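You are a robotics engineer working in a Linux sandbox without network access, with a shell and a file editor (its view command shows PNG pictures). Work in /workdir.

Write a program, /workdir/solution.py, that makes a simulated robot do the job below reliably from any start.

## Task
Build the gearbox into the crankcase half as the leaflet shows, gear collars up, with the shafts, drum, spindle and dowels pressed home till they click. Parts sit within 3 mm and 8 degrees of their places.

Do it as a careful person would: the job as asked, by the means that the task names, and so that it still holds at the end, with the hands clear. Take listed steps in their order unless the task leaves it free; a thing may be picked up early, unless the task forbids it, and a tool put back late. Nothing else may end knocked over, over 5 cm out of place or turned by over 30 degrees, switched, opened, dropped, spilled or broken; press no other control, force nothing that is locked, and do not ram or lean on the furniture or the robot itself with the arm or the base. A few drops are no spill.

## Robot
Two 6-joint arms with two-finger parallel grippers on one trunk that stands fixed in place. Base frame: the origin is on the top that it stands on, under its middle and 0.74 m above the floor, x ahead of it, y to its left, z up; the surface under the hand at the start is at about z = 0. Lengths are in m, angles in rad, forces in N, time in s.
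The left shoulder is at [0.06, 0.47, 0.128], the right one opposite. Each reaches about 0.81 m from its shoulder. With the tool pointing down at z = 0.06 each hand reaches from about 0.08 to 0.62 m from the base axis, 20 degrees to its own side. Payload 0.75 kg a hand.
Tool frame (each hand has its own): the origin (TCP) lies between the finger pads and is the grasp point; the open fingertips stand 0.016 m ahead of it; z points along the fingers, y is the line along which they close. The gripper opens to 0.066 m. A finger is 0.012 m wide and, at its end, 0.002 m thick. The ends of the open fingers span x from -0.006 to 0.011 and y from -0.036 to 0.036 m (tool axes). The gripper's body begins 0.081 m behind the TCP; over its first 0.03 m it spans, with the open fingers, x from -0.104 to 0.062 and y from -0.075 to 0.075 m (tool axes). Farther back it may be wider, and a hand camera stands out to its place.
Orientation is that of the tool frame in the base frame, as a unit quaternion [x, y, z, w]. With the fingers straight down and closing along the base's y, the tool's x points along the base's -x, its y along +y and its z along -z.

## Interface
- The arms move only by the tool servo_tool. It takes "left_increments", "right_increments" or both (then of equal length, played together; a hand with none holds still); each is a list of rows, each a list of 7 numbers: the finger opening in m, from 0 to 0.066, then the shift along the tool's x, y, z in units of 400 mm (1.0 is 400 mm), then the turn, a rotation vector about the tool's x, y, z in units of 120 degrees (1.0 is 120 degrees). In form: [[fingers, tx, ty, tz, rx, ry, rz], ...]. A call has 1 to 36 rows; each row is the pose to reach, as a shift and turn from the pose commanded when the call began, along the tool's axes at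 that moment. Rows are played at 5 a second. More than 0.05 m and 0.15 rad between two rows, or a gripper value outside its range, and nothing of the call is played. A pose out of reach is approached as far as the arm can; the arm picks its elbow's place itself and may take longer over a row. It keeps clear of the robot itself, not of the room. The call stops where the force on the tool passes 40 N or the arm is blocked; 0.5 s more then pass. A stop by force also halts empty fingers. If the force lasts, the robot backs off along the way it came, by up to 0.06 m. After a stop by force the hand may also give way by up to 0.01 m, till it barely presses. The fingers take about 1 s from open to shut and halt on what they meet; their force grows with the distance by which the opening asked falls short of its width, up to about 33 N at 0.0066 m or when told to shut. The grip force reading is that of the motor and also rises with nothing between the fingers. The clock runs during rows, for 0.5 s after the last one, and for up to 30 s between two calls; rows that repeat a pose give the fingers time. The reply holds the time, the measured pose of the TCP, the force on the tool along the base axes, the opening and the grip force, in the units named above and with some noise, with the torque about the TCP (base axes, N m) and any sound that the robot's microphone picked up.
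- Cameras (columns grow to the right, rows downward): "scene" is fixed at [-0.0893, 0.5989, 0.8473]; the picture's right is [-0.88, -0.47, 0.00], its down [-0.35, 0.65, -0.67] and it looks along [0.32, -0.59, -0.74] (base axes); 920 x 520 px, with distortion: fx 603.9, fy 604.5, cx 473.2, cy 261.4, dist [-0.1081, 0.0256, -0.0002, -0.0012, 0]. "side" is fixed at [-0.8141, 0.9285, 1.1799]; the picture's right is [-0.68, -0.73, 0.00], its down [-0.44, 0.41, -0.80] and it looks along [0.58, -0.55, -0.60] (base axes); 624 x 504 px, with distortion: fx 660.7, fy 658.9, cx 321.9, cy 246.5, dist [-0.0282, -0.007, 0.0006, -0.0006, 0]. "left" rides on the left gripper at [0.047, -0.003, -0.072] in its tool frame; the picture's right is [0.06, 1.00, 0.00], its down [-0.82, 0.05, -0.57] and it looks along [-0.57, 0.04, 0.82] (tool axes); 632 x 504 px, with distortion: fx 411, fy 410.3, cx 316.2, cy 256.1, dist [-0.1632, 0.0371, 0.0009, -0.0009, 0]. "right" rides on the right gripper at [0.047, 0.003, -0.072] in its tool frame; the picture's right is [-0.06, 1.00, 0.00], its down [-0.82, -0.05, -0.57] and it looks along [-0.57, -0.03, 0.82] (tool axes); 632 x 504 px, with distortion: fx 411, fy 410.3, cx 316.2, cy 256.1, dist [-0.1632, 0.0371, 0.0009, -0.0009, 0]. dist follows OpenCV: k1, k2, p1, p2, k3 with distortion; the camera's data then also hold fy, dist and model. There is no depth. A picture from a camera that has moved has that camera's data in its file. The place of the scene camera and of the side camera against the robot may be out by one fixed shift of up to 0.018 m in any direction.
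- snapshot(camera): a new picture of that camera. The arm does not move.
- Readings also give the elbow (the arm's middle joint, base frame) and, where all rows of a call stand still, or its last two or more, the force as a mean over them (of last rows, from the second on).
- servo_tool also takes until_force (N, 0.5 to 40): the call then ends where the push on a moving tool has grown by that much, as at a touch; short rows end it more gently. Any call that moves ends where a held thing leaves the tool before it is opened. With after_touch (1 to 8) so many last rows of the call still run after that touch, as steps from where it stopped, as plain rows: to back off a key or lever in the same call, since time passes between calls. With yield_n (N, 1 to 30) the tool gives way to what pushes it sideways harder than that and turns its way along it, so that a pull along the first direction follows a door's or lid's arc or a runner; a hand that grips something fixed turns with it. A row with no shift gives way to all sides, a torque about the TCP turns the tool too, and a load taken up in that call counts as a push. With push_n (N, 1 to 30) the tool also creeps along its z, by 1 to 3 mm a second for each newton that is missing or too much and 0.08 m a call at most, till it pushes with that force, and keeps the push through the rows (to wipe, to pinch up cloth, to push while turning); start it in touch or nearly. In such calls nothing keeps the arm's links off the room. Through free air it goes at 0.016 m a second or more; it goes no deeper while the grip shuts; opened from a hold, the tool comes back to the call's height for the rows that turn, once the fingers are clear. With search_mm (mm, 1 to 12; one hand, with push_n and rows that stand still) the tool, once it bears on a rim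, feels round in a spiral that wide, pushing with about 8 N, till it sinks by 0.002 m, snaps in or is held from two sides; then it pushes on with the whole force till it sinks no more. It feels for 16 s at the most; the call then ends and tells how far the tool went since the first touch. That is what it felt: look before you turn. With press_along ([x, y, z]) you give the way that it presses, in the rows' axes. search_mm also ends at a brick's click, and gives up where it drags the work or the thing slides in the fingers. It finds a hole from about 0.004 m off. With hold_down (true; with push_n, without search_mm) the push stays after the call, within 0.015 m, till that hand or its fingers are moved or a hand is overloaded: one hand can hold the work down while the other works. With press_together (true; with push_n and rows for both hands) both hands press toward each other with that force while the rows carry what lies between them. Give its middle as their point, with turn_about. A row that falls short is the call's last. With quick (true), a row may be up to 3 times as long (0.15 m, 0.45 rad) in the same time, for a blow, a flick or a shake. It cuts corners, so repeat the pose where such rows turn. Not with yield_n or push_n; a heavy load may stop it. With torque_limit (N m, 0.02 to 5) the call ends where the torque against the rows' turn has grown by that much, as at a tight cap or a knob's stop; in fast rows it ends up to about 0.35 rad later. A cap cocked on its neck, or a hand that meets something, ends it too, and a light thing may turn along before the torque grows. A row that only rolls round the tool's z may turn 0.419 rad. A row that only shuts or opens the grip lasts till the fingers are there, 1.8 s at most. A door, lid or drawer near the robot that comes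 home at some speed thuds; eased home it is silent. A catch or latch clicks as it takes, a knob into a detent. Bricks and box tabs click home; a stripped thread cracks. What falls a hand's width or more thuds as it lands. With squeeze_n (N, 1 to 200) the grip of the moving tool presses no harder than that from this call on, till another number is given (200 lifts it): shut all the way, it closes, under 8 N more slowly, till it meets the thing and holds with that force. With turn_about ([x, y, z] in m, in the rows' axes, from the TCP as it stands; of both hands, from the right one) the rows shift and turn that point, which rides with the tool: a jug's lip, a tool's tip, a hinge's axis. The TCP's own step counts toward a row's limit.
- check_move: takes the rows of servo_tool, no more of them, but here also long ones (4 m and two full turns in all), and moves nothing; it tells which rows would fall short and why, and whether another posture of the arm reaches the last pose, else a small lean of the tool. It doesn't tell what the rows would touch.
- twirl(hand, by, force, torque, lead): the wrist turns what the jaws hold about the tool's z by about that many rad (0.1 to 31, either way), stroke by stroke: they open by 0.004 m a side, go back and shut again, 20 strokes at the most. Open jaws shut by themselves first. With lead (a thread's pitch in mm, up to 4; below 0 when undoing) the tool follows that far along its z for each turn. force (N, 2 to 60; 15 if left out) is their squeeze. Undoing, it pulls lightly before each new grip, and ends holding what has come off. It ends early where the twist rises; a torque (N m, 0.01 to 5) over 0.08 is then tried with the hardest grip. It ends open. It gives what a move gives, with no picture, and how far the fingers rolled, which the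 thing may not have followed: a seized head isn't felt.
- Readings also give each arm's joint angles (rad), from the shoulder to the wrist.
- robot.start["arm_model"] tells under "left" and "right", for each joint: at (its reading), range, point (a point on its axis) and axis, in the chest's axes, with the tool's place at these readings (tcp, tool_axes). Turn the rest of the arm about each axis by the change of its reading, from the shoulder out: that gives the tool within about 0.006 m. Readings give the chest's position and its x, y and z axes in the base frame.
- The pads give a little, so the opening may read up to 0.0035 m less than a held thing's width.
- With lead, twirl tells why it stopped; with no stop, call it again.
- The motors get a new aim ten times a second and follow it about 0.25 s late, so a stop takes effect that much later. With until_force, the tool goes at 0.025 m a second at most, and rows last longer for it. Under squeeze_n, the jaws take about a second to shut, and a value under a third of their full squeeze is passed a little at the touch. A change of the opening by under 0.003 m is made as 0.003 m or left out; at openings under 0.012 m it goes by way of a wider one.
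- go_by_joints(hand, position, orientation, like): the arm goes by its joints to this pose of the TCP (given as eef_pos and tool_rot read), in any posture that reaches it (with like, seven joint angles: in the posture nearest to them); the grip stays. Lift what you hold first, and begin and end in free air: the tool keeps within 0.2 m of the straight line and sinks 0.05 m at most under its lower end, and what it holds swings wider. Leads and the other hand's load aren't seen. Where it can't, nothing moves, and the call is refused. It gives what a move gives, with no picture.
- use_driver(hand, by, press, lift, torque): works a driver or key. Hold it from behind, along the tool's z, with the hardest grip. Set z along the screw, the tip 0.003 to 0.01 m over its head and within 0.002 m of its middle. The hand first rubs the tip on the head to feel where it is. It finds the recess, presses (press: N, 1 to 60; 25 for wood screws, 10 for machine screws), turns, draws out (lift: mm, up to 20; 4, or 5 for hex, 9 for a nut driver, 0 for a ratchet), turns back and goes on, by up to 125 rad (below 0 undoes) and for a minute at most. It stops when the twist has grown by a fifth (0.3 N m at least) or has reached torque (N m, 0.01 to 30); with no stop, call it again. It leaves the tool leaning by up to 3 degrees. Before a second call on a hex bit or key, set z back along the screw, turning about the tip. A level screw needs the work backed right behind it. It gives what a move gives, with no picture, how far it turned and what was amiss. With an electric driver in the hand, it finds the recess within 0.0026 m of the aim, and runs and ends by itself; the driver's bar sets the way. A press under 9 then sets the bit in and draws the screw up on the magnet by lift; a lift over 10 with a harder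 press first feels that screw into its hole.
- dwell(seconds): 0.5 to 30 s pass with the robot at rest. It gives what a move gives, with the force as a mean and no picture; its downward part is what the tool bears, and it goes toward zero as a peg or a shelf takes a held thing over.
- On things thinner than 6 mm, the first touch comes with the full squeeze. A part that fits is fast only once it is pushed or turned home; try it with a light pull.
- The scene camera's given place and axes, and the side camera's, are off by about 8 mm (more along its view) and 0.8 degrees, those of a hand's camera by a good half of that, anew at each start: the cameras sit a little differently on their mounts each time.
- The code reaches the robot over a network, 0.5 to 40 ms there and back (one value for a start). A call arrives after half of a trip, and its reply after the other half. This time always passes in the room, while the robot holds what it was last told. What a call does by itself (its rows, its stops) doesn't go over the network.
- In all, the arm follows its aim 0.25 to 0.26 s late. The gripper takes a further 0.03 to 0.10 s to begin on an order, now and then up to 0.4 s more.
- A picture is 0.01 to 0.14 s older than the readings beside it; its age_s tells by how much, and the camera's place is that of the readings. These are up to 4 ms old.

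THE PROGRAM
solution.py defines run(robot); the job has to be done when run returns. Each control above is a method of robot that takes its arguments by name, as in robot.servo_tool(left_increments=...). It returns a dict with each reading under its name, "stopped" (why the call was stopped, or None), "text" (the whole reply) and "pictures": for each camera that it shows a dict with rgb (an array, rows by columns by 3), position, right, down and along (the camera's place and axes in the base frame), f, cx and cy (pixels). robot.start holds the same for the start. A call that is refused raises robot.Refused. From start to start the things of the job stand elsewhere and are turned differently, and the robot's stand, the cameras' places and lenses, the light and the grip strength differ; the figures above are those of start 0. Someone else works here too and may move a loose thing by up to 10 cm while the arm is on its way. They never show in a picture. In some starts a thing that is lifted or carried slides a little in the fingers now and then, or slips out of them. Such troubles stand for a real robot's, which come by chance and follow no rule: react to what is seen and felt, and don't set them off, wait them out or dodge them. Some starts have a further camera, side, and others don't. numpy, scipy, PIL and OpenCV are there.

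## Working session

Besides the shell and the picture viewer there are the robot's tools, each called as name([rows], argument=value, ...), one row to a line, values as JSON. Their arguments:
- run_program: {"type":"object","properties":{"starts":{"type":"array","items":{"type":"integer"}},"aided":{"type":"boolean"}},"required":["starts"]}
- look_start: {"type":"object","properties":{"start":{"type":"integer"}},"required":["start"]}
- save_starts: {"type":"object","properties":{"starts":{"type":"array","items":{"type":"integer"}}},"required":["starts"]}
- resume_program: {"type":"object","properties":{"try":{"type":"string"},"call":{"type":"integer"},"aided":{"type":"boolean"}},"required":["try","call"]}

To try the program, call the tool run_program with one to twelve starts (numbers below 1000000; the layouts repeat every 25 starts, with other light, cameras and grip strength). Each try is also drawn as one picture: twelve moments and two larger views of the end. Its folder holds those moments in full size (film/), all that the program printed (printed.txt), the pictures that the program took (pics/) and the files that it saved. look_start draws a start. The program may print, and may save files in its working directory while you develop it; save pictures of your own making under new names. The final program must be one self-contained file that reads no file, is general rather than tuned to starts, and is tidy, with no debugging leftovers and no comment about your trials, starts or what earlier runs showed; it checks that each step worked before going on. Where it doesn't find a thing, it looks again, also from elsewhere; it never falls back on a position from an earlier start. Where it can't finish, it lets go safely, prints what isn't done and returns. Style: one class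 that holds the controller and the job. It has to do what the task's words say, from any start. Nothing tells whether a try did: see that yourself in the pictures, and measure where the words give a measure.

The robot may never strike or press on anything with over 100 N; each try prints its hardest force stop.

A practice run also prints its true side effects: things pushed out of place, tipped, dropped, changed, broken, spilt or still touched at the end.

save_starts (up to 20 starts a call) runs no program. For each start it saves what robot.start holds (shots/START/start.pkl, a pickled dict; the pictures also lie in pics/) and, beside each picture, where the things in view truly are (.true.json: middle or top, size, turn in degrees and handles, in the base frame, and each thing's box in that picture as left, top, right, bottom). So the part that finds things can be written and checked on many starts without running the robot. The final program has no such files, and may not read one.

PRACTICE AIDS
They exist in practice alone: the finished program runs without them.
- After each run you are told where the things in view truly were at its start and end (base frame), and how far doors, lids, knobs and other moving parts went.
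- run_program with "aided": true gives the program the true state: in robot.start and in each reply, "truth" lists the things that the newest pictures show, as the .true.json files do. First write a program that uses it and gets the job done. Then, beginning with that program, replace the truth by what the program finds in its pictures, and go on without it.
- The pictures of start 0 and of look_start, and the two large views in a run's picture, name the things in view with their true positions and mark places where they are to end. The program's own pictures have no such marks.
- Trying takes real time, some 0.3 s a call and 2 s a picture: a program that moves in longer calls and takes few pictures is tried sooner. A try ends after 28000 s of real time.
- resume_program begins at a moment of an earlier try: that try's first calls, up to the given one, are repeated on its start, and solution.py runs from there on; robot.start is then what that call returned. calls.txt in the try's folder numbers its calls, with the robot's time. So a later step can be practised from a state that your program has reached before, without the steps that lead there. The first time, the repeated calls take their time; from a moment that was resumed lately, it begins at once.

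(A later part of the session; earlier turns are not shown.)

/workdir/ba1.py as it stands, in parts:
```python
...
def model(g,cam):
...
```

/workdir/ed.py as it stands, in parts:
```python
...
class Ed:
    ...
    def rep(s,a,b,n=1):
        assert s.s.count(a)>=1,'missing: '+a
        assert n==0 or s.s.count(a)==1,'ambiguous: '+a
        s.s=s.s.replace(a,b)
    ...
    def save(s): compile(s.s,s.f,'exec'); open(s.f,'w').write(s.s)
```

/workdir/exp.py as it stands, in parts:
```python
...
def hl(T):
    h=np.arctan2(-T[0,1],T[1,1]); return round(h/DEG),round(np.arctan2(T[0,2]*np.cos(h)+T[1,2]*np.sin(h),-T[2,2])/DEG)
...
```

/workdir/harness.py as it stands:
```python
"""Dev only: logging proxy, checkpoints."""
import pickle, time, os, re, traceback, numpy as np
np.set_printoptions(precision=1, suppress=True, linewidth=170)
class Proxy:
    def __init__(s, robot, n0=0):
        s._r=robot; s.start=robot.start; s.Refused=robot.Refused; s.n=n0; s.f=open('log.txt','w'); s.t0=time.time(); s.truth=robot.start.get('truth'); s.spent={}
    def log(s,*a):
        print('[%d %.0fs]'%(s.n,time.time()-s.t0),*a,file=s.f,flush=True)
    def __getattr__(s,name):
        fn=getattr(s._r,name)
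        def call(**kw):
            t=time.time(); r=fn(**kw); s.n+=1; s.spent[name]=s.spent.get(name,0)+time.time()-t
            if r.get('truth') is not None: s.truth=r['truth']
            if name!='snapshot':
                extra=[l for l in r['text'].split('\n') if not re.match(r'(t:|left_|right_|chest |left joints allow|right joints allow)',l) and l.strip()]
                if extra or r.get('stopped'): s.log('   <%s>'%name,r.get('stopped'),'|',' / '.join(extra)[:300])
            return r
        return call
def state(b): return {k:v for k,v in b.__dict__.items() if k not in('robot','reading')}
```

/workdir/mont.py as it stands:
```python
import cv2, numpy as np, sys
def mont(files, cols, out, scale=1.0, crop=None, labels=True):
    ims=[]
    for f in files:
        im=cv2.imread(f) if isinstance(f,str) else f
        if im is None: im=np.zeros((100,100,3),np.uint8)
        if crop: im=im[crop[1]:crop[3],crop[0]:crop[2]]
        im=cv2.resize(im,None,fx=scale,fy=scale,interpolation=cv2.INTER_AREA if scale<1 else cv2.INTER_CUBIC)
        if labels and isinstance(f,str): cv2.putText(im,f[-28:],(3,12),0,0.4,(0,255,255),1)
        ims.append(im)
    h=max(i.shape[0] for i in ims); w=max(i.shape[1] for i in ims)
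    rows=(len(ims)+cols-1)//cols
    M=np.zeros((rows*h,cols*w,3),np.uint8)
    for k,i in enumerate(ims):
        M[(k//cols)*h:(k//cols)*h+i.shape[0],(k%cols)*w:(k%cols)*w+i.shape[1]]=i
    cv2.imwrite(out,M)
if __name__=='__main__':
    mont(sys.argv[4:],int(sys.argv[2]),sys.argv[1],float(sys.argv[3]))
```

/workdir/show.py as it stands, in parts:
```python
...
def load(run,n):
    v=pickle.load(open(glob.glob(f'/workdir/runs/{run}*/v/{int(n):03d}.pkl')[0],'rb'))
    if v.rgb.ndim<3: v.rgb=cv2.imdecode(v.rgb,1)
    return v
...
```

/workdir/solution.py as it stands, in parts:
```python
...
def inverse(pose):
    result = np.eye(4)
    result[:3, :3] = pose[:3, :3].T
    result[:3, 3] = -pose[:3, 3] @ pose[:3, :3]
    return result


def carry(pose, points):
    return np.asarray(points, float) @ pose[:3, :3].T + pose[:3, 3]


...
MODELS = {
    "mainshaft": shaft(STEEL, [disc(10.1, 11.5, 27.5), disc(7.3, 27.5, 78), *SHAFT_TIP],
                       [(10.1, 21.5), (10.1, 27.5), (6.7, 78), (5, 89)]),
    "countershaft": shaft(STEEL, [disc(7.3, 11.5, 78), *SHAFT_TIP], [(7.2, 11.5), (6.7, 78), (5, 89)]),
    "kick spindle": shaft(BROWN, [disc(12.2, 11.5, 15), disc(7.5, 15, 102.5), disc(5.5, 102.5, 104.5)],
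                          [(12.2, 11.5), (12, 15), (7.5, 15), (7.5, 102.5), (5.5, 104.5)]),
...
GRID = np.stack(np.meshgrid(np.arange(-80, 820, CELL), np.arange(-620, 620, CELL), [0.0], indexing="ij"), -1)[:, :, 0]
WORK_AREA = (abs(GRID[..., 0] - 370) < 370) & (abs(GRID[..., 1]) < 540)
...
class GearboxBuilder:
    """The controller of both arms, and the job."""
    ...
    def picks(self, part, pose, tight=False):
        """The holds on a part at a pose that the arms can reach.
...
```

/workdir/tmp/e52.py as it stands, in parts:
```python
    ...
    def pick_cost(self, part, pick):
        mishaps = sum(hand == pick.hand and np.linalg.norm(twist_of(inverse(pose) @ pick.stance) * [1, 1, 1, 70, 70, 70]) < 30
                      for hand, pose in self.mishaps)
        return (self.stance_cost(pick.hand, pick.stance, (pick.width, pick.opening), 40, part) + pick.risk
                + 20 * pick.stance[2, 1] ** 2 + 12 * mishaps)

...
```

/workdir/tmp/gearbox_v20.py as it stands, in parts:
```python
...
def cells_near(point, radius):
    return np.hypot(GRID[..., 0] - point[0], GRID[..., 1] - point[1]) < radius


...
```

View /workdir/tmp/m.png

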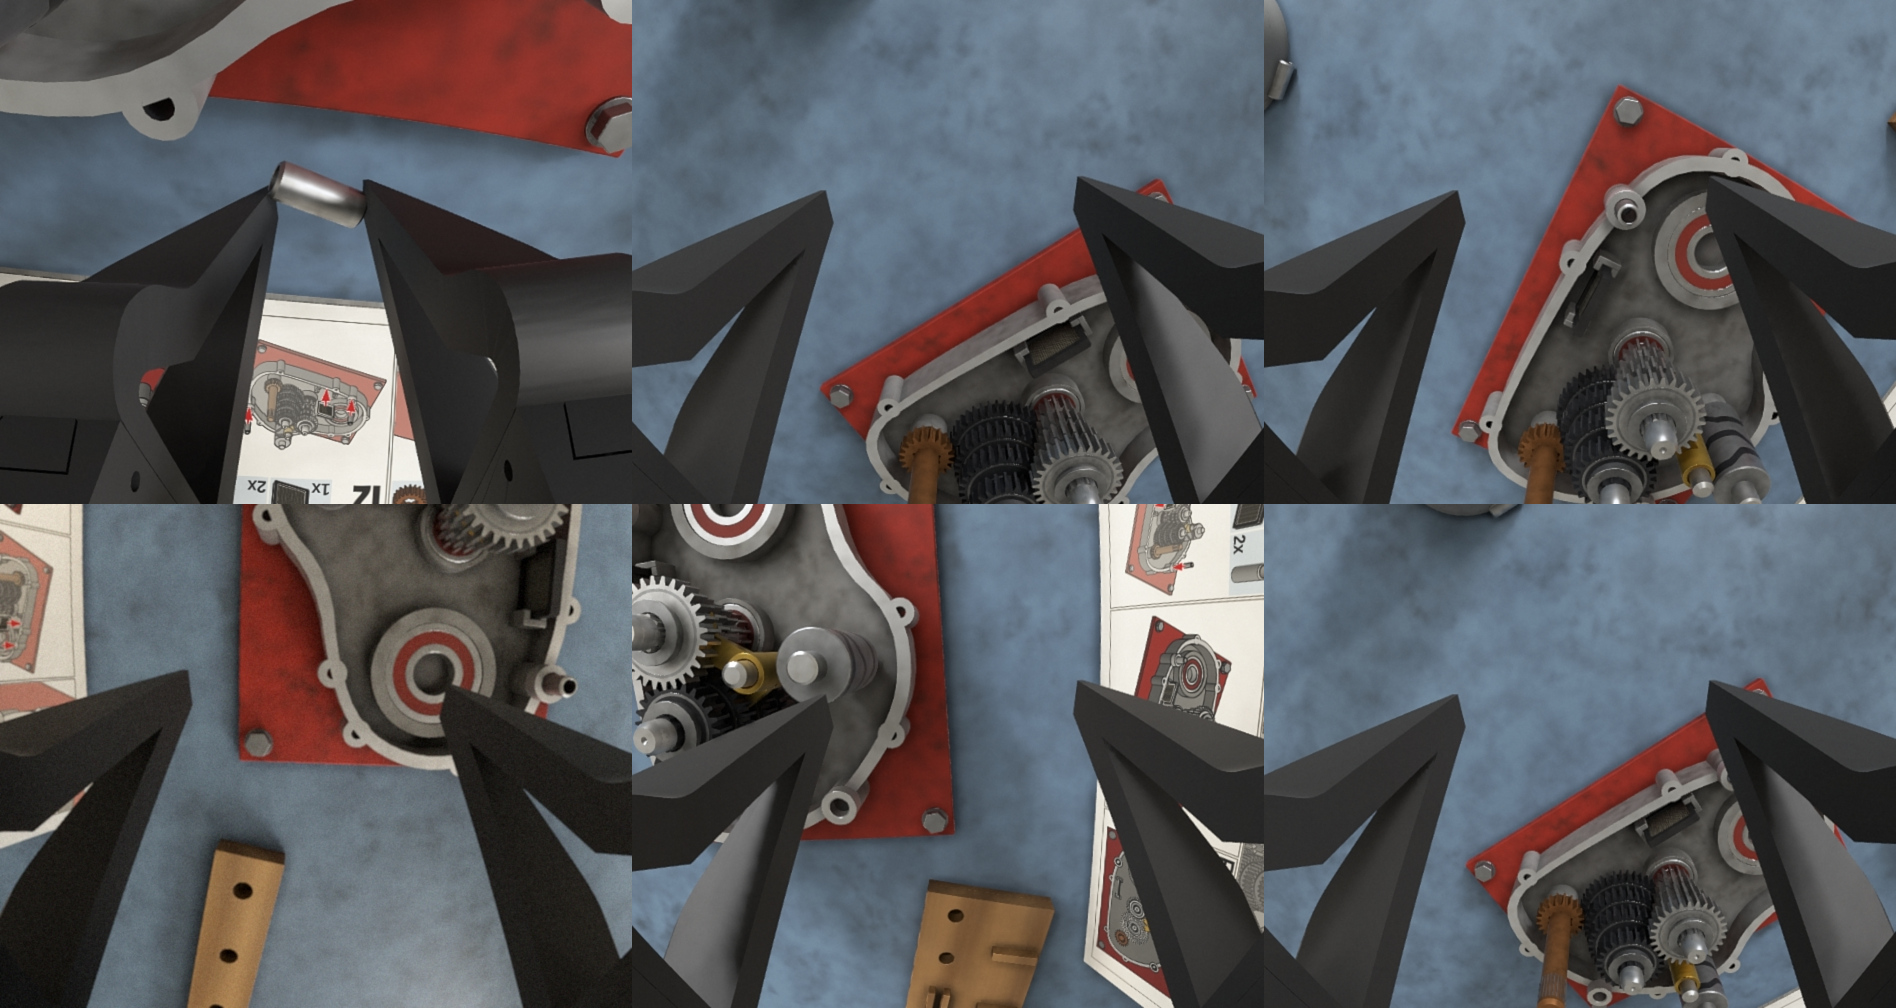

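```bash
cd /workdir && cat > tmp/t81.py <<'EOF'
from show import *
from exp import hl
import time,sys
np.set_printoptions(precision=1, suppress=True)
for run in sys.argv[1:]:
    _, n0, st = pickle.load(open(f'runs/{run}/ck18.pkl', 'rb'))
    b = GearboxBuilder.__new__(GearboxBuilder); b.__dict__.update(st)
    for p in b.parts: p.model = MODELS[p.name]; p.solids = p.model.solids
    part=b.parts[18]; t=time.time(); best={}
    for pk in b.picks(part,part.pose,True):
        c=b.pick_cost(part,pk); key=pk.width,pk.risk
        if c<best.get(key,(np.inf,))[0]: best[key]=round(c,1),pk.hand,hl(pk.stance)
    print(run,carry(inverse(b.case),carry(part.pose,part.model.middle)),sorted(best.items()),time.time()-t)
EOF
(python -m tmp.t81 059_start239 044_start139 & python -m tmp.t81 056_start14 043_start114; wait); sed -n '/checkpoint 18/,$p' runs/059_start239/log.txt | cut -c1-170 | grep -v "lean " | head -30; sed -n '/checkpoint 18/,$p' runs/056_start14/log.txt | cut -c1-170 | grep -v "lean " | head -14; sed -n '/checkpoint 18/,$p' runs/044_start139/log.txt | cut -c1-170 | grep -v "lean " | head -24
```

```text
056_start14 [120.4  33.7   5.5] [((10, np.float64(2.0)), (np.float64(14.5), 'left', (-107, 40))), ((24, np.float64(3.5)), (np.float64(36.2), 'right', (-3, 7))), ((24, np.float64(5.5)), (np.float64(19.9), 'right', (-3, 7))), ((24, np.float64(7.0)), (np.float64(28.5), 'right', (11, 14))), ((24, np.float64(9.0)), (np.float64(13.5), 'right', (11, 14)))] 9.933571338653564
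043_start114 [120.5  34.2   4.5] [((10, np.float64(2.0)), (np.float64(21.1), 'left', (-107, 40))), ((24, np.float64(3.5)), (np.float64(64.1), 'right', (-4, 7))), ((24, np.float64(5.5)), (np.float64(25.5), 'right', (-4, 7))), ((24, np.float64(7.0)), (np.float64(23.5), 'right', (10, 14))), ((24, np.float64(9.0)), (np.float64(13.8), 'right', (10, 14)))] 6.9860522747039795
059_start239 [120.7  34.2   5.7] [((10, np.float64(2.0)), (np.float64(11.9), 'left', (-107, 40))), ((24, np.float64(3.5)), (np.float64(21.1), 'right', (-2, 7))), ((24, np.float64(5.5)), (np.float64(19.4), 'right', (-2, 7))), ((24, np.float64(7.0)), (np.float64(46.8), 'right', (12, 14))), ((24, np.float64(9.0)), (np.float64(13.4), 'right', (12, 14)))] 9.353497505187988
044_start139 [120.2  33.7   6.5] [((10, np.float64(2.0)), (np.float64(52.3), 'left', (-103, 30))), ((24, np.float64(3.5)), (np.float64(19.8), 'right', (-1, 7))), ((24, np.float64(5.5)), (np.float64(17.9), 'right', (-1, 7))), ((24, np.float64(7.0)), (np.float64(50.3), 'right', (11, 14))), ((24, np.float64(9.0)), (np.float64(13.6), 'right', (11, 14)))] 10.645950555801392
[794 1107s] == checkpoint 18
[794 1176s] plan case dowel [445.8 -13.6   5.5] axis [0.3 1.  0. ] cost 22.2 right (12, 14) risk 9 to [115.2 -89.    4.9] 70s
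[797 1186s]    rest moved [ 0.2 -0.7 -0.2] rot [0.5 0.2 0.4] tilt 88.5 found 0.68  
[799 1187s]    rest moved [ 0.3 -0.1 -0.2] rot [-0.2 -0.1 -0.4] tilt 88.4 found 0.66  
[800 1187s]    fingers 45 -> 45.4 tool moved [-0.2 -0.4 -2.2]
[803 1188s]    close_in 3 -> [-0.   0.6  0.8]
[804 1189s]    fingers 0 -> 0.0 tool moved [0.4 0.6 0.1]
[805 1190s]    fingers 45 -> 45.4 tool moved [ 0.3 -0.8  0.1]
[806 1191s] FORGET case dowel
[809 1194s] look_down 442.0 -14.0 250 right missing ['case dowel']
[809 1244s] plan case dowel [440.4 -25.7   7.1] axis [ 0.  1. -0.] cost 35.0 right (-2, 4) risk 2 to [170.6 -14.4   4.9] 49s
[812 1255s]    rest moved [ 1.2 -0.7 -0.8] rot [ 1.3  0.  -2.8] tilt 91.6 found 0.52  
[814 1256s]    rest moved [ 0.2 -0.1  0.4] rot [0.3 0.  0.9] tilt 91.9 found 0.43  
[815 1256s]    fingers 36 -> 36.0 tool moved [ 0.8  0.7 -1.6]
[820 1258s]    close_in 5 -> [ 0.2 -0.3  0.3]
[821 1259s]    fingers 0 -> 22.8 tool moved [-0.4  0.4 -2.5]
[823 1261s]    held moved [-1.4  0.  -0.5] rot [-0.1 -0.2  0.3] tilt 92.3 found 0.16  w 22.8
[825 1265s]    held moved [-0.1  0.2 -0.2] rot [-0.  -0.3  0. ] tilt 90.1 found 0.41  w 22.8
[834 1271s]    TAP 3 to [0.3 2.1 1. ] q2 1.90
[836 1272s]    lower 2 to 4.4 got 5.6
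[838 1273s]    fingers 31 -> 30.9 tool moved [-0.4 -0.3 -0.7]
[840 1287s] plan case dowel [160.  -20.    4.9] axis [-0.9 -0.5  0. ] cost 9.4 right (-152, 30) risk 0 to [ 377.8 -142.2   44.8] 12s
[842 1293s]    rest moved [ 1.4  3.8 -0. ] rot [1.5 0.  2.7] tilt 90.0 found 0.60  
[844 1294s]    rest moved [ 0.1 -0.   0.1] rot [-0.1 -0.  -0.2] tilt 90.0 found 0.60  
[845 1295s]    fingers 22 -> 21.9 tool moved [-0.1 -0.3 -0.3]
[850 1297s]    close_in 5 -> [-0.1 -0.5 -0.6]
[851 1297s]    fingers 0 -> 8.5 tool moved [ 0.1  0.4 -0. ]
[853 1299s]    held moved [-0.3 -0.2  0.3] rot [-0.   0.  -0.1] tilt 90.4 found 0.50  w 8.5
[856 1306s]    held moved [-0.   0.1  0.2] rot [0.1 0.5 0.1] tilt 0.8 found 0.69  w 8.5
[858 1308s]    held moved [ 0.  -0.1 -0.1] rot [-0.  -0.4 -0. ] tilt 0.7 found 0.69  w 8.5
[1367 3410s] == checkpoint 18
[1367 3443s] plan case dowel [445.3 -14.2   5.5] axis [0.3 1.  0. ] cost 22.8 right (11, 14) risk 9 to [131.7 -97.3   4.9] 33s
[1370 3455s]    rest moved [ 0.2 -0.2  0.7] rot [0.9 0.4 0.7] tilt 90.4 found 0.66  
[1372 3457s]    rest moved [0.2 0.2 0.4] rot [-0.5 -0.2 -0.1] tilt 89.9 found 0.70  
[1373 3457s]    fingers 45 -> 45.3 tool moved [-1.3 -1.8  0.8]
[1378 3459s]    close_in 5 -> [0.3 0.  0.3]
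[1379 3460s]    fingers 0 -> 0.0 tool moved [ 4.4 -3.2 -1.4]
[1380 3461s]    fingers 45 -> 45.5 tool moved [ 0.  -0.7  0.8]
[1381 3462s] FORGET case dowel
[1383 3465s] look_down 442.0 -14.0 250 right missing ['case dowel']
[1383 3465s]    TRUTH []
[1383 3478s] plan case dowel [450.7 -51.    5.2] axis [-0.8  0.7  0. ] cost 40.3 right (-41, 0) risk 0 to [ 377.6 -142.2   45. ] 13s
[1385 3484s]    rest moved [ 1.5 -0.8 -0. ] rot [ 0.  -1.7 -0.9] tilt 91.6 found 0.68  
[1387 3485s]    rest moved [-0.4  0.5  1. ] rot [-0.   1.5  0.3] tilt 90.2 found 0.71  
[921 1290s] == checkpoint 18
[921 1328s] plan case dowel [444.8 -14.1   6.5] axis [ 0.2  1.  -0.1] cost inf 38s
[921 1328s] FORGET case dowel
[923 1335s] look_down 442.0 -14.0 250 left missing ['case dowel']
[923 1404s] plan case dowel [444.7 -14.    4.6] axis [ 0.3  1.  -0. ] cost 23.3 right (10, 14) risk 9 to [131.7 -97.4   5. ] 68s
[926 1413s]    rest moved [ 1.2 -0.9  1.2] rot [0.3 0.1 0.4] tilt 90.7 found 0.64  
[928 1415s]    rest moved [ 0.3 -0.1 -0.7] rot [-0.9 -0.4 -0.1] tilt 89.7 found 0.62  
[929 1415s]    fingers 45 -> 45.6 tool moved [ 0.7 -0.5 -0.3]
[936 1417s]    close_in 7 -> [-0.2 -0.   0.2]
[937 1418s]    fingers 0 -> 0.0 tool moved [0.4 2.1 0.5]
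[938 1419s]    fingers 45 -> 45.6 tool moved [-0.4 -0.6 -0.4]
[939 1419s] FORGET case dowel
[941 1421s] look_down 442.0 -14.0 250 right missing ['case dowel']
[941 1470s] plan case dowel [443.2 -31.3   5.3] axis [-0.  1.  0.] cost 31.1 right (-11, 4) risk 6 to [170.2 -13.6   4.9] 47s
[943 1478s]    rest moved [ 0.6 -0.2  0.2] rot [ 1.2 -0.3 -0.2] tilt 89.9 found 0.62  
[945 1479s]    rest moved [ 0.1  0.1 -0.4] rot [ 1.5 -0.3  0.4] tilt 91.5 found 0.62  
[946 1480s]    fingers 41 -> 41.0 tool moved [-1.1 -0.5 -2. ]
[950 1481s]    close_in 4 -> [-0.5 -0.4  1.2]
[951 1482s]    fingers 0 -> 23.2 tool moved [ 0.1 -0.  -0.1]
[953 1484s]    held moved [0. 0. 0.] rot [-0. -0. -0.] tilt 91.1 found 0.19  w 23.2
[955 1488s]    held moved [0. 0. 0.] rot [-0. -0. -0.] tilt 90.1 found 0.20  w 23.2
[959 1491s]    TAP from [ 0.3 -0.6  4.9] to [0.8 1.3 1.4] q2 1.89
[961 1492s]    lower 2 to 4.4 got 6.3
[963 1493s]    fingers 31 -> 31.2 tool moved [ 0.4 -0.1 -0.1]
```

```bash
cd /workdir; grep -n "for skew, roll, offset" -B45 -A40 gearbox.py
```

```text
1171-
1172-    def picks(self, part, pose, tight=False):
1173-        """The holds on a part at a pose that the arms can reach.
1174-
1175-        Tight ones come down off its middle or askew, and leave it to the closing fingers to line it up.
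1176-        A span tells where the pads may go: how far along the part's axis, from how far below that point to how far
1177-        above it, across what width, and with the hand at which headings.
1178-        """
1179-        shape, origin, axis, skews, rolls, slant = part.model, pose[:3, 3], pose[:3, 2], (0,), (0,), np.eye(4)
1180-        headings, leans = np.arange(0, 360, 10) * DEG, np.arange(-50, 51, 10) * DEG
1181-        square = np.arctan2(pose[1, 0], pose[0, 0]) + np.array([0, np.pi])
1182-        if abs(axis[2]) < 0.7:
1183-            lengthwise = np.arctan2(axis[1], axis[0]) + np.array([0, np.pi])
1184-            crosswise, leans = lengthwise + np.pi / 2, np.arange(-70, 71, 10 if tight else 5) * DEG
1185-            spans = {"gear": [(5, -4, 4, 2 * shape.radius, lengthwise)],
1186-                     "fork": [(13, -5, 5, 16, lengthwise)],
1187-                     "drum": [(52, -5, 9, 30, lengthwise), (40, -4, 9, 30, lengthwise), (40, 7.5, 15, 56, crosswise)],
1188-                     "dowel": [(21, -3.7, 3.7, 10, lengthwise), (12, -3.7, 3.7, 24, crosswise)],
1189-                     "strainer": [(27, -1.9, 2.5, 36, lengthwise) if abs(pose[2, 1]) > 0.3
1190-                                  else (17, 6, 14, 5, lengthwise)],
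1191-                     "shaft": [(shape.height - back, -5, 5, 15, lengthwise) for back in (22, 44)[:1 + tight]]}
1192-            skews = (0, -14, 14, -28, 28) if tight else skews
1193-            rolls = (0, -13, 13, -26, 26) if shape.kind == "drum" or tight and shape.kind in PRESSED else rolls
1194-        elif axis[2] < 0:
1195-            leans = np.arange(-60, 61, 5) * DEG
1196-            spans = {"gear": [(5, -4, 5, 2 * shape.radius, square)], "fork": [(7, -5, 5, 16, square)]}
1197-        else:
1198-            leans = leans[leans > 15 * DEG] if shape.kind == "shaft" else leans
1199-            slant = turn(np.cross(Z, axis)) if shape.kind in ("shaft", "strainer") else slant
1200-            raised = origin[2] > np.median(self.ground[cells_near(origin, 13)]) + 2.5
1201-            spans = {"gear": [(5, -3.5, 5, 2 * shape.radius, headings)],
1202-                     "fork": [(11, -5.5, 5, 16, headings)],
1203-                     "washer": [(1, -3.5, 3.5, 26, headings) if raised else (1, -0.4, 1, 26, headings)],
1204-                     "shaft": [(shape.height - 44, -9, 9, 15, headings)],
1205-                     "drum": [(58, -8, 8, 30, headings)],
1206-                     "dowel": [(20, -5, 4, 10, headings)],
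1207-                     "strainer": [(29, -5, 5, 5, square), (29, -5, 5, 36, square + np.pi / 2)]}
1208-        picks = []
1209-        for along, low, high, width, headings in spans[shape.kind]:
1210-            x, y, z = centre = origin + along * axis
1211-            lowest = max(z + low, np.median(self.ground[cells_near(centre, width / 2)]) + 0.7)
1212-            for heading, lean in product(headings, leans):
1213-                attitude = slant @ pointing_down(heading, lean)
1214-                grip = inverse(pose) @ pinch_pose(x, y, lowest, max(z + high, lowest + 1), attitude)
1215-                offsets = [3.5 * turn(Z * (heading + k * np.pi / 2))[:3, 0] for k in range(4 * tight)]
1216:                for skew, roll, offset in product(skews, rolls, [np.zeros(3), *offsets]):
1217-                    held = shift(*centre) @ turn(Z * skew * DEG) @ shift(*-centre) @ pose @ turn(Z * roll * DEG)
1218-                    stance, risk = shift(*offset) @ held @ grip, abs(skew) / 4 + 2 * offset.any()
1219-                    picks += [Record(hand=hand, pose=held, grip=grip, stance=stance, risk=risk, width=width,
1220-                                     opening=min(66, width + 12 + abs(skew) / 3), sink=1.5 * (low > -2))
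1221-                              for hand in SIDE if joint_margin(self.joints_for(hand, stance)) > 0.04]
1222-        return picks
1223-
1224-    def pick_cost(self, part, pick):
1225-        mishaps = sum(hand == pick.hand and apart(pose, pick.stance, 70) < 30 for hand, pose in self.mishaps)
1226-        return (self.stance_cost(pick.hand, pick.stance, (pick.width, pick.opening), 40, part) + pick.risk
1227-                + 20 * pick.stance[2, 1] ** 2 + 12 * mishaps)
1228-
1229-    def holds(self, part, pose, tight=False):
1230-        """The holds on a part at a pose, which may be either way round if its two ends look alike."""
1231-        kind, ways = part.model.kind, [pose]
1232-        if pose[2, 2] < 0.7 and (kind == "strainer" or kind == "dowel" and not part.ends_known):
1233-            ways = [pose, end_for_end(part.model, pose)]
1234-        elif kind == "gear" and pose[2, 2] < -0.7:
1235-            ways = [pose @ turn(Z * spin) for spin in np.arange(0, 180, 10) * DEG]
1236-        return [pick for way in ways for pick in self.picks(part, way, tight)]
1237-
1238-    def view_cost(self, part, camera, pose):
1239-        """How poorly a camera sees a part's foot and a fork's prongs: too flat, end-on, cut off or hidden."""
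1240-        steepness, (_, down, ahead) = unit(carry(inverse(pose), camera[:3, 3]))[2], carry(inverse(camera), pose[:3, 3])
1241-        hidden = self.gaps(np.linspace(pose[:3, 3], camera[:3, 3], 12)[2:], part).min() < 2
1242-        prongs = carry(inverse(camera) @ pose, np.c_[FORK_PROFILE[0], np.zeros(len(FORK_PROFILE[0]))])
1243-        rows, columns = prongs[:, 1] / prongs[:, 2], prongs[:, 0] / prongs[:, 2]
1244-        shown = np.mean((rows > -0.6) & (rows < 0.3 * abs(columns) - 0.2)) if part.model.kind == "fork" else 1.0
1245-        end_on = max(0.0, steepness - 0.95) * (part.model.kind in ("drum", "strainer"))
1246-        flat = 60 * (0.68 - steepness) if part.model.kind == "dowel" else 25 * (0.6 - steepness)
1247-        return (12 * max(0.0, 0.5 - shown) + max(0.0, flat) + 150 * end_on
1248-                + 50 * max(0.0, np.arctan2(-down, ahead) - 0.47) + 6 * hidden)
1249-
1250-    def release_cost(self, part, pick, goal, pose):
1251-        """How awkward it is to bring a part that is held like this to a pose."""
1252-        tool = pose @ pick.grip
1253-        key = pick.hand, *np.round(tool[:3].ravel() * np.tile([20, 20, 20, 0.5], 3)).astype(int)
1254-        if key not in goal.known:
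1255-            openings = pick.width, min(66, pick.width + 7)
1256-            goal.known[key] = self.stance_cost(pick.hand, tool, openings, goal.above - pose[2, 3], part)
```

```bash
cd /workdir; grep -n "def search" -A75 gearbox.py; cat tmp/t81.py; cat ed.py tmp/ed.py 2>/dev/null
```

```text
1637:    def search(self, missing, near):
1638-        """Looks over the unchecked places, those near a point first, and then anew over the whole bench."""
1639-        views = []
1640-        for distance, self.least_score in ((250, 0.85), (290, 0.78), (220, 0.7)):
1641-            while missing():
1642-                self.unchecked = self.unchecked & (relief(self.fixtures[:1] + self.fixtures[2:]) == 0)
1643-                interest = cv2.GaussianBlur(np.float32(self.unchecked), (0, 0), 14)
1644-                interest *= self.unchecked / (1 + (np.linalg.norm(GRID - near, axis=-1) / 200) ** 2)
1645-                if interest.max() < 0.004:
1646-                    break
1647-                place = GRID[np.unravel_index(interest.argmax(), interest.shape)]
1648-                self.unchecked = self.unchecked & ~cells_near(place, 35)
1649-                view = self.look_at(place, distance)
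1650-                if view:
1651-                    views = views[-3:] + [view]
1652-                    self.find_racks(views)
1653-                    self.take_stock([view])
1654-            if not missing():
1655-                return True
1656-            self.unchecked, self.mistakes = WORK_AREA, self.mistakes[-1:]
1657-        return False
1658-
1659-    # ------------------------------------------------------------ handling
1660-
1661-    def forget(self, part, mistaken=False):
1662-        """Gives up a part's place, so that it is looked for around there."""
1663-        print(f"Looking for the {part.name} again.")
1664-        self.finds = [other.find for other in self.parts
1665-                      if other is not part and any(find is other.find for find in self.finds)]
1666-        self.mistakes += [(part.name, carry(part.pose, part.model.middle))] * mistaken
1667-        self.last_seen = carry(part.pose, part.model.middle) * [1, 1, 0]
1668-        part.built = part.ends_known = False
1669-        self.unchecked = self.unchecked | (cells_near(self.last_seen, 130) & WORK_AREA)
1670-        self.share_out()
1671-
1672-    def refit_resting(self, view, part, reach):
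1673-        """Measures anew where a part rests; gives how far off that was, or inf if it isn't there."""
1674-        shape, before = part.model, part.pose
1675-        freedom = np.r_[self.resting_freedom(shape, before, reach), freedoms(before, np.eye(4), (0, 0, 1.0), (0, 0, 0))]
1676-        pose, found = fit_part([view], shape, before, freedom)
1677-        if found < (0.25 if pose[2, 2] > -0.7 else 0.17):
1678-            return np.inf
1679-        part.pose = pose
1680-        part.find.readings = {part.name: (2.0, pose)}
1681-        return np.linalg.norm(carry(pose, shape.middle) - carry(before, shape.middle))
1682-
1683-    def refit_held(self, view, part):
1684-        """Measures anew how a part sits in the fingers, and looks farther along the pads if it has slid."""
1685-        pads, pivoted = view.tool @ shift(2, 0, 11), twist_of(inverse(part.grip) @ part.first_grip)[4]
1686-        roll = [np.r_[0, 0, 0, Z * 3.5 * DEG]] * (part.model.kind == "fork")
1687-
1688-        def fit_from(start, shifts, turns):
1689-            return fit_part([view], part.model, start, np.array([*freedoms(start, pads, shifts, turns), *roll]))
1690-
1691-        before = pads @ turn(Y * 0.7 * pivoted) @ inverse(pads) @ view.tool @ inverse(part.first_grip)
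1692-        pose, found = fit_from(before, (1.2, 0.4, 1.2), (0.5, 3, 0.5))
1693-        best, slides = found, np.arange(-28, 17, 4) if part.model.height > 50 else (0, -4)
1694-        for slide, pivot in product(slides, (0, -12, 12)) if found < 0.87 * part.clarity else ():
1695-            start = pads @ turn(Y * pivot * DEG) @ inverse(pads) @ view.tool @ inverse(part.grip) @ shift(z=slide)
1696-            other, share = fit_from(start, (2.5, 0.6, 2.5), (0.5, 5, 0.5))
1697-            slid = np.linalg.norm(carry(other @ inverse(before), pads[:3, 3]) - pads[:3, 3])
1698-            merit = share - 0.04 - 0.02 * np.sqrt(slid)
1699-            if merit > max(best, 0.2):
1700-                best, pose, found, part.first_grip = merit, other, share, inverse(other) @ view.tool
1701-        part.clarity = found
1702-        if found > 0.22:
1703-            part.grip = inverse(pose) @ view.tool
1704-        return found > 0.22
1705-
1706-    def drift(self, view, place):
1707-        """How far a place in the case lies, by this picture, from where the calibration has it."""
1708-        body = [(*solid[:6], 24, solid[7]) for solid in CASE if solid[5] > 0 and 24 < solid[7] != 54]
1709-        profiles = list(CASE_RINGS)
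1710-        for part in self.parts:
1711-            if part.built:
1712-                x, y, z = carry(inverse(self.case), part.pose[:3, 3])
from show import *
from exp import hl
import time,sys
np.set_printoptions(precision=1, suppress=True)
for run in sys.argv[1:]:
    _, n0, st = pickle.load(open(f'runs/{run}/ck18.pkl', 'rb'))
    b = GearboxBuilder.__new__(GearboxBuilder); b.__dict__.update(st)
    for p in b.parts: p.model = MODELS[p.name]; p.solids = p.model.solids
    part=b.parts[18]; t=time.time(); best={}
    for pk in b.picks(part,part.pose,True):
        c=b.pick_cost(part,pk); key=pk.width,pk.risk
        if c<best.get(key,(np.inf,))[0]: best[key]=round(c,1),pk.hand,hl(pk.stance)
    print(run,carry(inverse(b.case),carry(part.pose,part.model.middle)),sorted(best.items()),time.time()-t)
"""Dev: small editing helpers."""
class Ed:
    def __init__(s,f='/workdir/gearbox.py'): s.f=f; s.s=open(f).read()
    def rep(s,a,b,n=1):
        assert s.s.count(a)>=1,'missing: '+a
        assert n==0 or s.s.count(a)==1,'ambiguous: '+a
        s.s=s.s.replace(a,b)
    def between(s,a,b,new):
        i=s.s.index(a); j=s.s.index(b,i) if b else len(s.s); s.s=s.s[:i]+new+s.s[j:]
    def save(s): compile(s.s,s.f,'exec'); open(s.f,'w').write(s.s)
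```

```bash
cd /workdir; grep -n "self.search(" -B14 -A14 gearbox.py; grep -n "def run" -A40 gearbox.py | tail -90
```

```text
1975-        """Sees where a part that has slipped from the fingers is, or where to look for it."""
1976-        part, self.held = self.held, None
1977-        hand, tool, seat = part.hand, self.tool(part.hand), self.case @ part.stage.seat
1978-        part.pose, part.fallen = tool @ inverse(part.grip), True
1979-        self.rise(hand, 145)
1980-        if np.linalg.norm((part.pose - seat)[:2, 3]) < 20:
1981-            part.pose, part.drop = seat, (part.stage.entry - seat[2, 3]) * (part.model.kind not in PRESSED)
1982-            self.secure(part, None, felt_in=False)
1983-        else:
1984-            self.forget(part)
1985-
1986-    def build_in(self, part):
1987-        """Does one stage of the leaflet; tells whether it is done."""
1988-        for _ in range(14):
1989:            if part.built or not self.search(lambda: part.pose is None, self.last_seen):
1990-                break
1991-            plan, self.clicked = self.plan_stage(part), False
1992-            try:
1993-                if plan.cost == np.inf:
1994-                    self.forget(part, mistaken=True)
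1995-                elif not self.pick(part, plan):
1996-                    continue
1997-                elif plan.goal.entry is None:
1998-                    self.lay_down(part, plan.goal.pose)
1999-                else:
2000-                    self.deliver(part, plan.goal)
2001-            except InterruptedError as slip:
2002-                print(slip)
2003-                self.recover()
2004-        return part.built
2005-
2006-    def run(self):
2007-        try:
2008-            self.survey(self.calibrate())
2009:            self.search(lambda: any(part.pose is None for part in self.parts), self.case[:3, 3] * [1, 1, 0])
2010-            for part in self.parts:
2011-                if not self.build_in(part):
2012-                    break
2013-        except (self.robot.Refused, LookupError, ValueError) as trouble:
2014-            print("Stopped:", trouble)
2015-            with suppress(InterruptedError):
2016-                if self.held:
2017-                    self.put_back(self.held)
2018-            self.held = None
2019-        for hand in SIDE:
2020-            self.park(hand)
2021-        missing = [part.name for part in self.parts if not part.built]
2022-        print("Not built in: " + ", ".join(missing) if missing else "The gearbox is built.")
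2023-
2006:    def run(self):
2007-        try:
2008-            self.survey(self.calibrate())
2009-            self.search(lambda: any(part.pose is None for part in self.parts), self.case[:3, 3] * [1, 1, 0])
2010-            for part in self.parts:
2011-                if not self.build_in(part):
2012-                    break
2013-        except (self.robot.Refused, LookupError, ValueError) as trouble:
2014-            print("Stopped:", trouble)
2015-            with suppress(InterruptedError):
2016-                if self.held:
2017-                    self.put_back(self.held)
2018-            self.held = None
2019-        for hand in SIDE:
2020-            self.park(hand)
2021-        missing = [part.name for part in self.parts if not part.built]
2022-        print("Not built in: " + ", ".join(missing) if missing else "The gearbox is built.")
2023-
2024-
2025:def run(robot):
2026-    GearboxBuilder(robot).run()
```

```bash
cd /workdir; sed -n 1,30p gearbox.py; grep -n "def __init__" -A25 gearbox.py | tail -50; ls /workdir | head -50; ls -d /workdir/runs/06[5-7]*
```

```text
"""Builds the gearbox into the crankcase half, in the leaflet's order.

Lengths are in millimetres, angles in radians, and poses are 4 x 4 matrices in the base frame.
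"""
from contextlib import suppress
from itertools import product
from operator import itemgetter
from types import SimpleNamespace as Record

import cv2
import numpy as np
from scipy.ndimage import map_coordinates
from scipy.optimize import least_squares, linear_sum_assignment
from scipy.spatial import KDTree

DEG = np.pi / 180
X, Y, Z = np.eye(3)
first = itemgetter(0)


def altered(record, **changes):
    return Record(**{**vars(record), **changes})


# ---------------------------------------------------------------- poses

def shift(x=0.0, y=0.0, z=0.0):
    pose = np.eye(4)
    pose[:3, 3] = x, y, z
    return pose
867:    def __init__(self, robot):
868-        self.robot = robot
869-        self.reading = dict(robot.start)
870-        self.offsets = {hand: np.zeros(6) for hand in SIDE}
871-        self.mount = {hand: CAMERA_MOUNT[hand].copy() for hand in SIDE}
872-        self.seatings = {hand: [] for hand in SIDE}
873-        self.lead = {hand: np.zeros(6) for hand in SIDE}
874-        self.opening = {hand: min(66.0, self.width(hand)) for hand in SIDE}
875-        self.case, self.clicked = None, False
876-        self.sightings = []
877-        self.fixtures = [Record(pose=np.eye(4), solids=ROBOT)]
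878-        self.parts = [Record(name=stage.name, model=MODELS[stage.name], solids=MODELS[stage.name].solids,
879-                             stage=stage, pose=None, find=None, hand=None, built=False, fallen=False, ends_known=False)
880-                      for stage in STAGES]
881-        self.racks, self.finds, self.held = {}, [], None
882-        self.mistakes, self.mishaps, self.least_score = [], [], 0.85
883-        self.ground = np.zeros(GRID.shape[:2], np.float32)
884-        self.filled = self.unchecked = np.zeros(GRID.shape[:2], bool)
885-        self.clutter, self.last_seen = [], np.array([300.0, 0.0, 0.0])
886-
887-    # ------------------------------------------------------------ readings
888-
889-    def width(self, hand):
890-        return 1000 * self.reading[hand + "_width"]
891-
892-    def listen(self, reply):
__pycache__
an1.py
ba0.py
ba1.py
ba2.py
ba3.py
bed.py
chk.sh
dev.py
ed.py
exp.py
fits.py
fr.py
fr2.py
gearbox.py
harness.py
kf.py
kin.py
lg.sh
mont.py
moves.py
ov.py
pics
plot.py
runs
sh.sh
shots
show.py
slides.py
solution.py
st.sh
start0
taps.py
tmp
truthworld.py
vis.py
/workdir/runs/065_start20
/workdir/runs/066_start17
/workdir/runs/067_start288
/workdir/runs/067_start289
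/workdir/runs/067_start290
/workdir/runs/067_start291
/workdir/runs/067_start292
/workdir/runs/067_start293
```

```bash
cd /workdir; for d in runs/06[0127]_*; do echo $d $(grep -c snapshot $d/calls.txt) $(wc -l < $d/calls.txt) $(grep -c Looking $d/printed.txt); done; python - <<'E'
import gearbox as g
print(g.WORK_AREA.sum(), g.GRID.shape, g.GRID[1,1]-g.GRID[0,0])
E
```

```text
runs/060_start245 166 907 0
runs/060_start247 185 1033 0
runs/060_start249 166 908 0
runs/060_start250 180 1025 0
runs/060_start253 177 1020 0
runs/060_start256 168 952 0
runs/061_start254 174 984 1
runs/061_start271 200 1177 2
runs/061_start273 180 1008 0
runs/061_start276 162 900 0
runs/061_start277 162 901 1
runs/061_start280 201 1268 1
runs/062_start282 186 1071 0
runs/062_start283 172 987 0
runs/062_start284 173 956 2
runs/062_start285 178 1055 2
runs/062_start286 174 960 1
runs/062_start287 258 670 14
runs/067_start288 157 833 1
runs/067_start289 831 2704 14
runs/067_start290 166 940 0
runs/067_start291 153 848 0
runs/067_start292 174 992 0
runs/067_start293 181 1048 0
198891 (450, 620, 3) [2. 2. 0.]
```

```bash
cd /workdir; cat > tmp/e81.py <<'E'
from ed import Ed
e=Ed()
e.rep("""            skews = (0, -14, 14, -28, 28) if tight else skews
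""","""            skews = (0, -14, 14, -28, 28) if tight else skews
""")
e.rep("""            lowest = max(z + low, np.median(self.ground[cells_near(centre, width / 2)]) + 0.7)
""","""            lowest = max(z + low, np.median(self.ground[cells_near(centre, width / 2)]) + 0.7)
            by_its_ends = shape.kind in ("dowel", "drum") and abs(headings[0] - lengthwise[0] - np.pi / 2) < 1e-6
""") if False else None
e.rep("""                for skew, roll, offset in product(skews, rolls, [np.zeros(3), *offsets]):
""","""                for skew, roll, offset in product(skews[:3] if by_ends else skews, rolls, [np.zeros(3), *offsets]):
""")
e.rep("""            lowest = max(z + low, np.median(self.ground[cells_near(centre, width / 2)]) + 0.7)
""","""            lowest = max(z + low, np.median(self.ground[cells_near(centre, width / 2)]) + 0.7)
            by_ends = abs(axis[2]) < 0.7 and headings is crosswise
""")
e.rep("""        Tight ones come down off its middle or askew, and leave it to the closing fingers to line it up.
""","""        Tight ones come down off its middle or askew, and leave it to the closing fingers to line it up; a part that
        is taken by its ends lines up only from a small skew.
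""")
e.rep("""        self.mistakes, self.mishaps, self.least_score = [], [], 0.85
""","""        self.mistakes, self.mishaps, self.least_score, self.looks_left = [], [], 0.85, 220
""")
e.rep("""            while missing():
                self.unchecked = self.unchecked & (relief""","""            while missing() and self.looks_left:
                self.unchecked = self.unchecked & (relief""")
e.rep("""                if view:
                    views = views[-3:] + [view]
""","""                if view:
                    views, self.looks_left = views[-3:] + [view], self.looks_left - 1
""")
e.save()
E
python -m tmp.e81 && awk 'length>120' gearbox.py; diff gearbox.py tmp/gearbox_v20.py; timeout 100 python -m tmp.t81 059_start239; python -m pyflakes gearbox.py 2>/dev/null
```

```text
882c882
<         self.mistakes, self.mishaps, self.least_score, self.looks_left = [], [], 0.85, 220
---
>         self.mistakes, self.mishaps, self.least_score = [], [], 0.85
1175,1176c1175
<         Tight ones come down off its middle or askew, and leave it to the closing fingers to line it up; a part that
<         is taken by its ends lines up only from a small skew.
---
>         Tight ones come down off its middle or askew, and leave it to the closing fingers to line it up.
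1213d1211
<             by_ends = abs(axis[2]) < 0.7 and headings is crosswise
1218c1216
<                 for skew, roll, offset in product(skews[:3] if by_ends else skews, rolls, [np.zeros(3), *offsets]):
---
>                 for skew, roll, offset in product(skews, rolls, [np.zeros(3), *offsets]):
1643c1641
<             while missing() and self.looks_left:
---
>             while missing():
1653c1651
<                     views, self.looks_left = views[-3:] + [view], self.looks_left - 1
---
>                     views = views[-3:] + [view]
059_start239 [120.7  34.2   5.7] [((10, np.float64(2.0)), (np.float64(11.9), 'left', (-107, 40))), ((24, np.float64(3.5)), (np.float64(21.1), 'right', (-2, 7))), ((24, np.float64(5.5)), (np.float64(19.4), 'right', (-2, 7)))] 7.183188199996948
```

```bash
cd /workdir; cp gearbox.py solution.py; cp gearbox.py tmp/gearbox_v21.py
```

```text
(no output)
```

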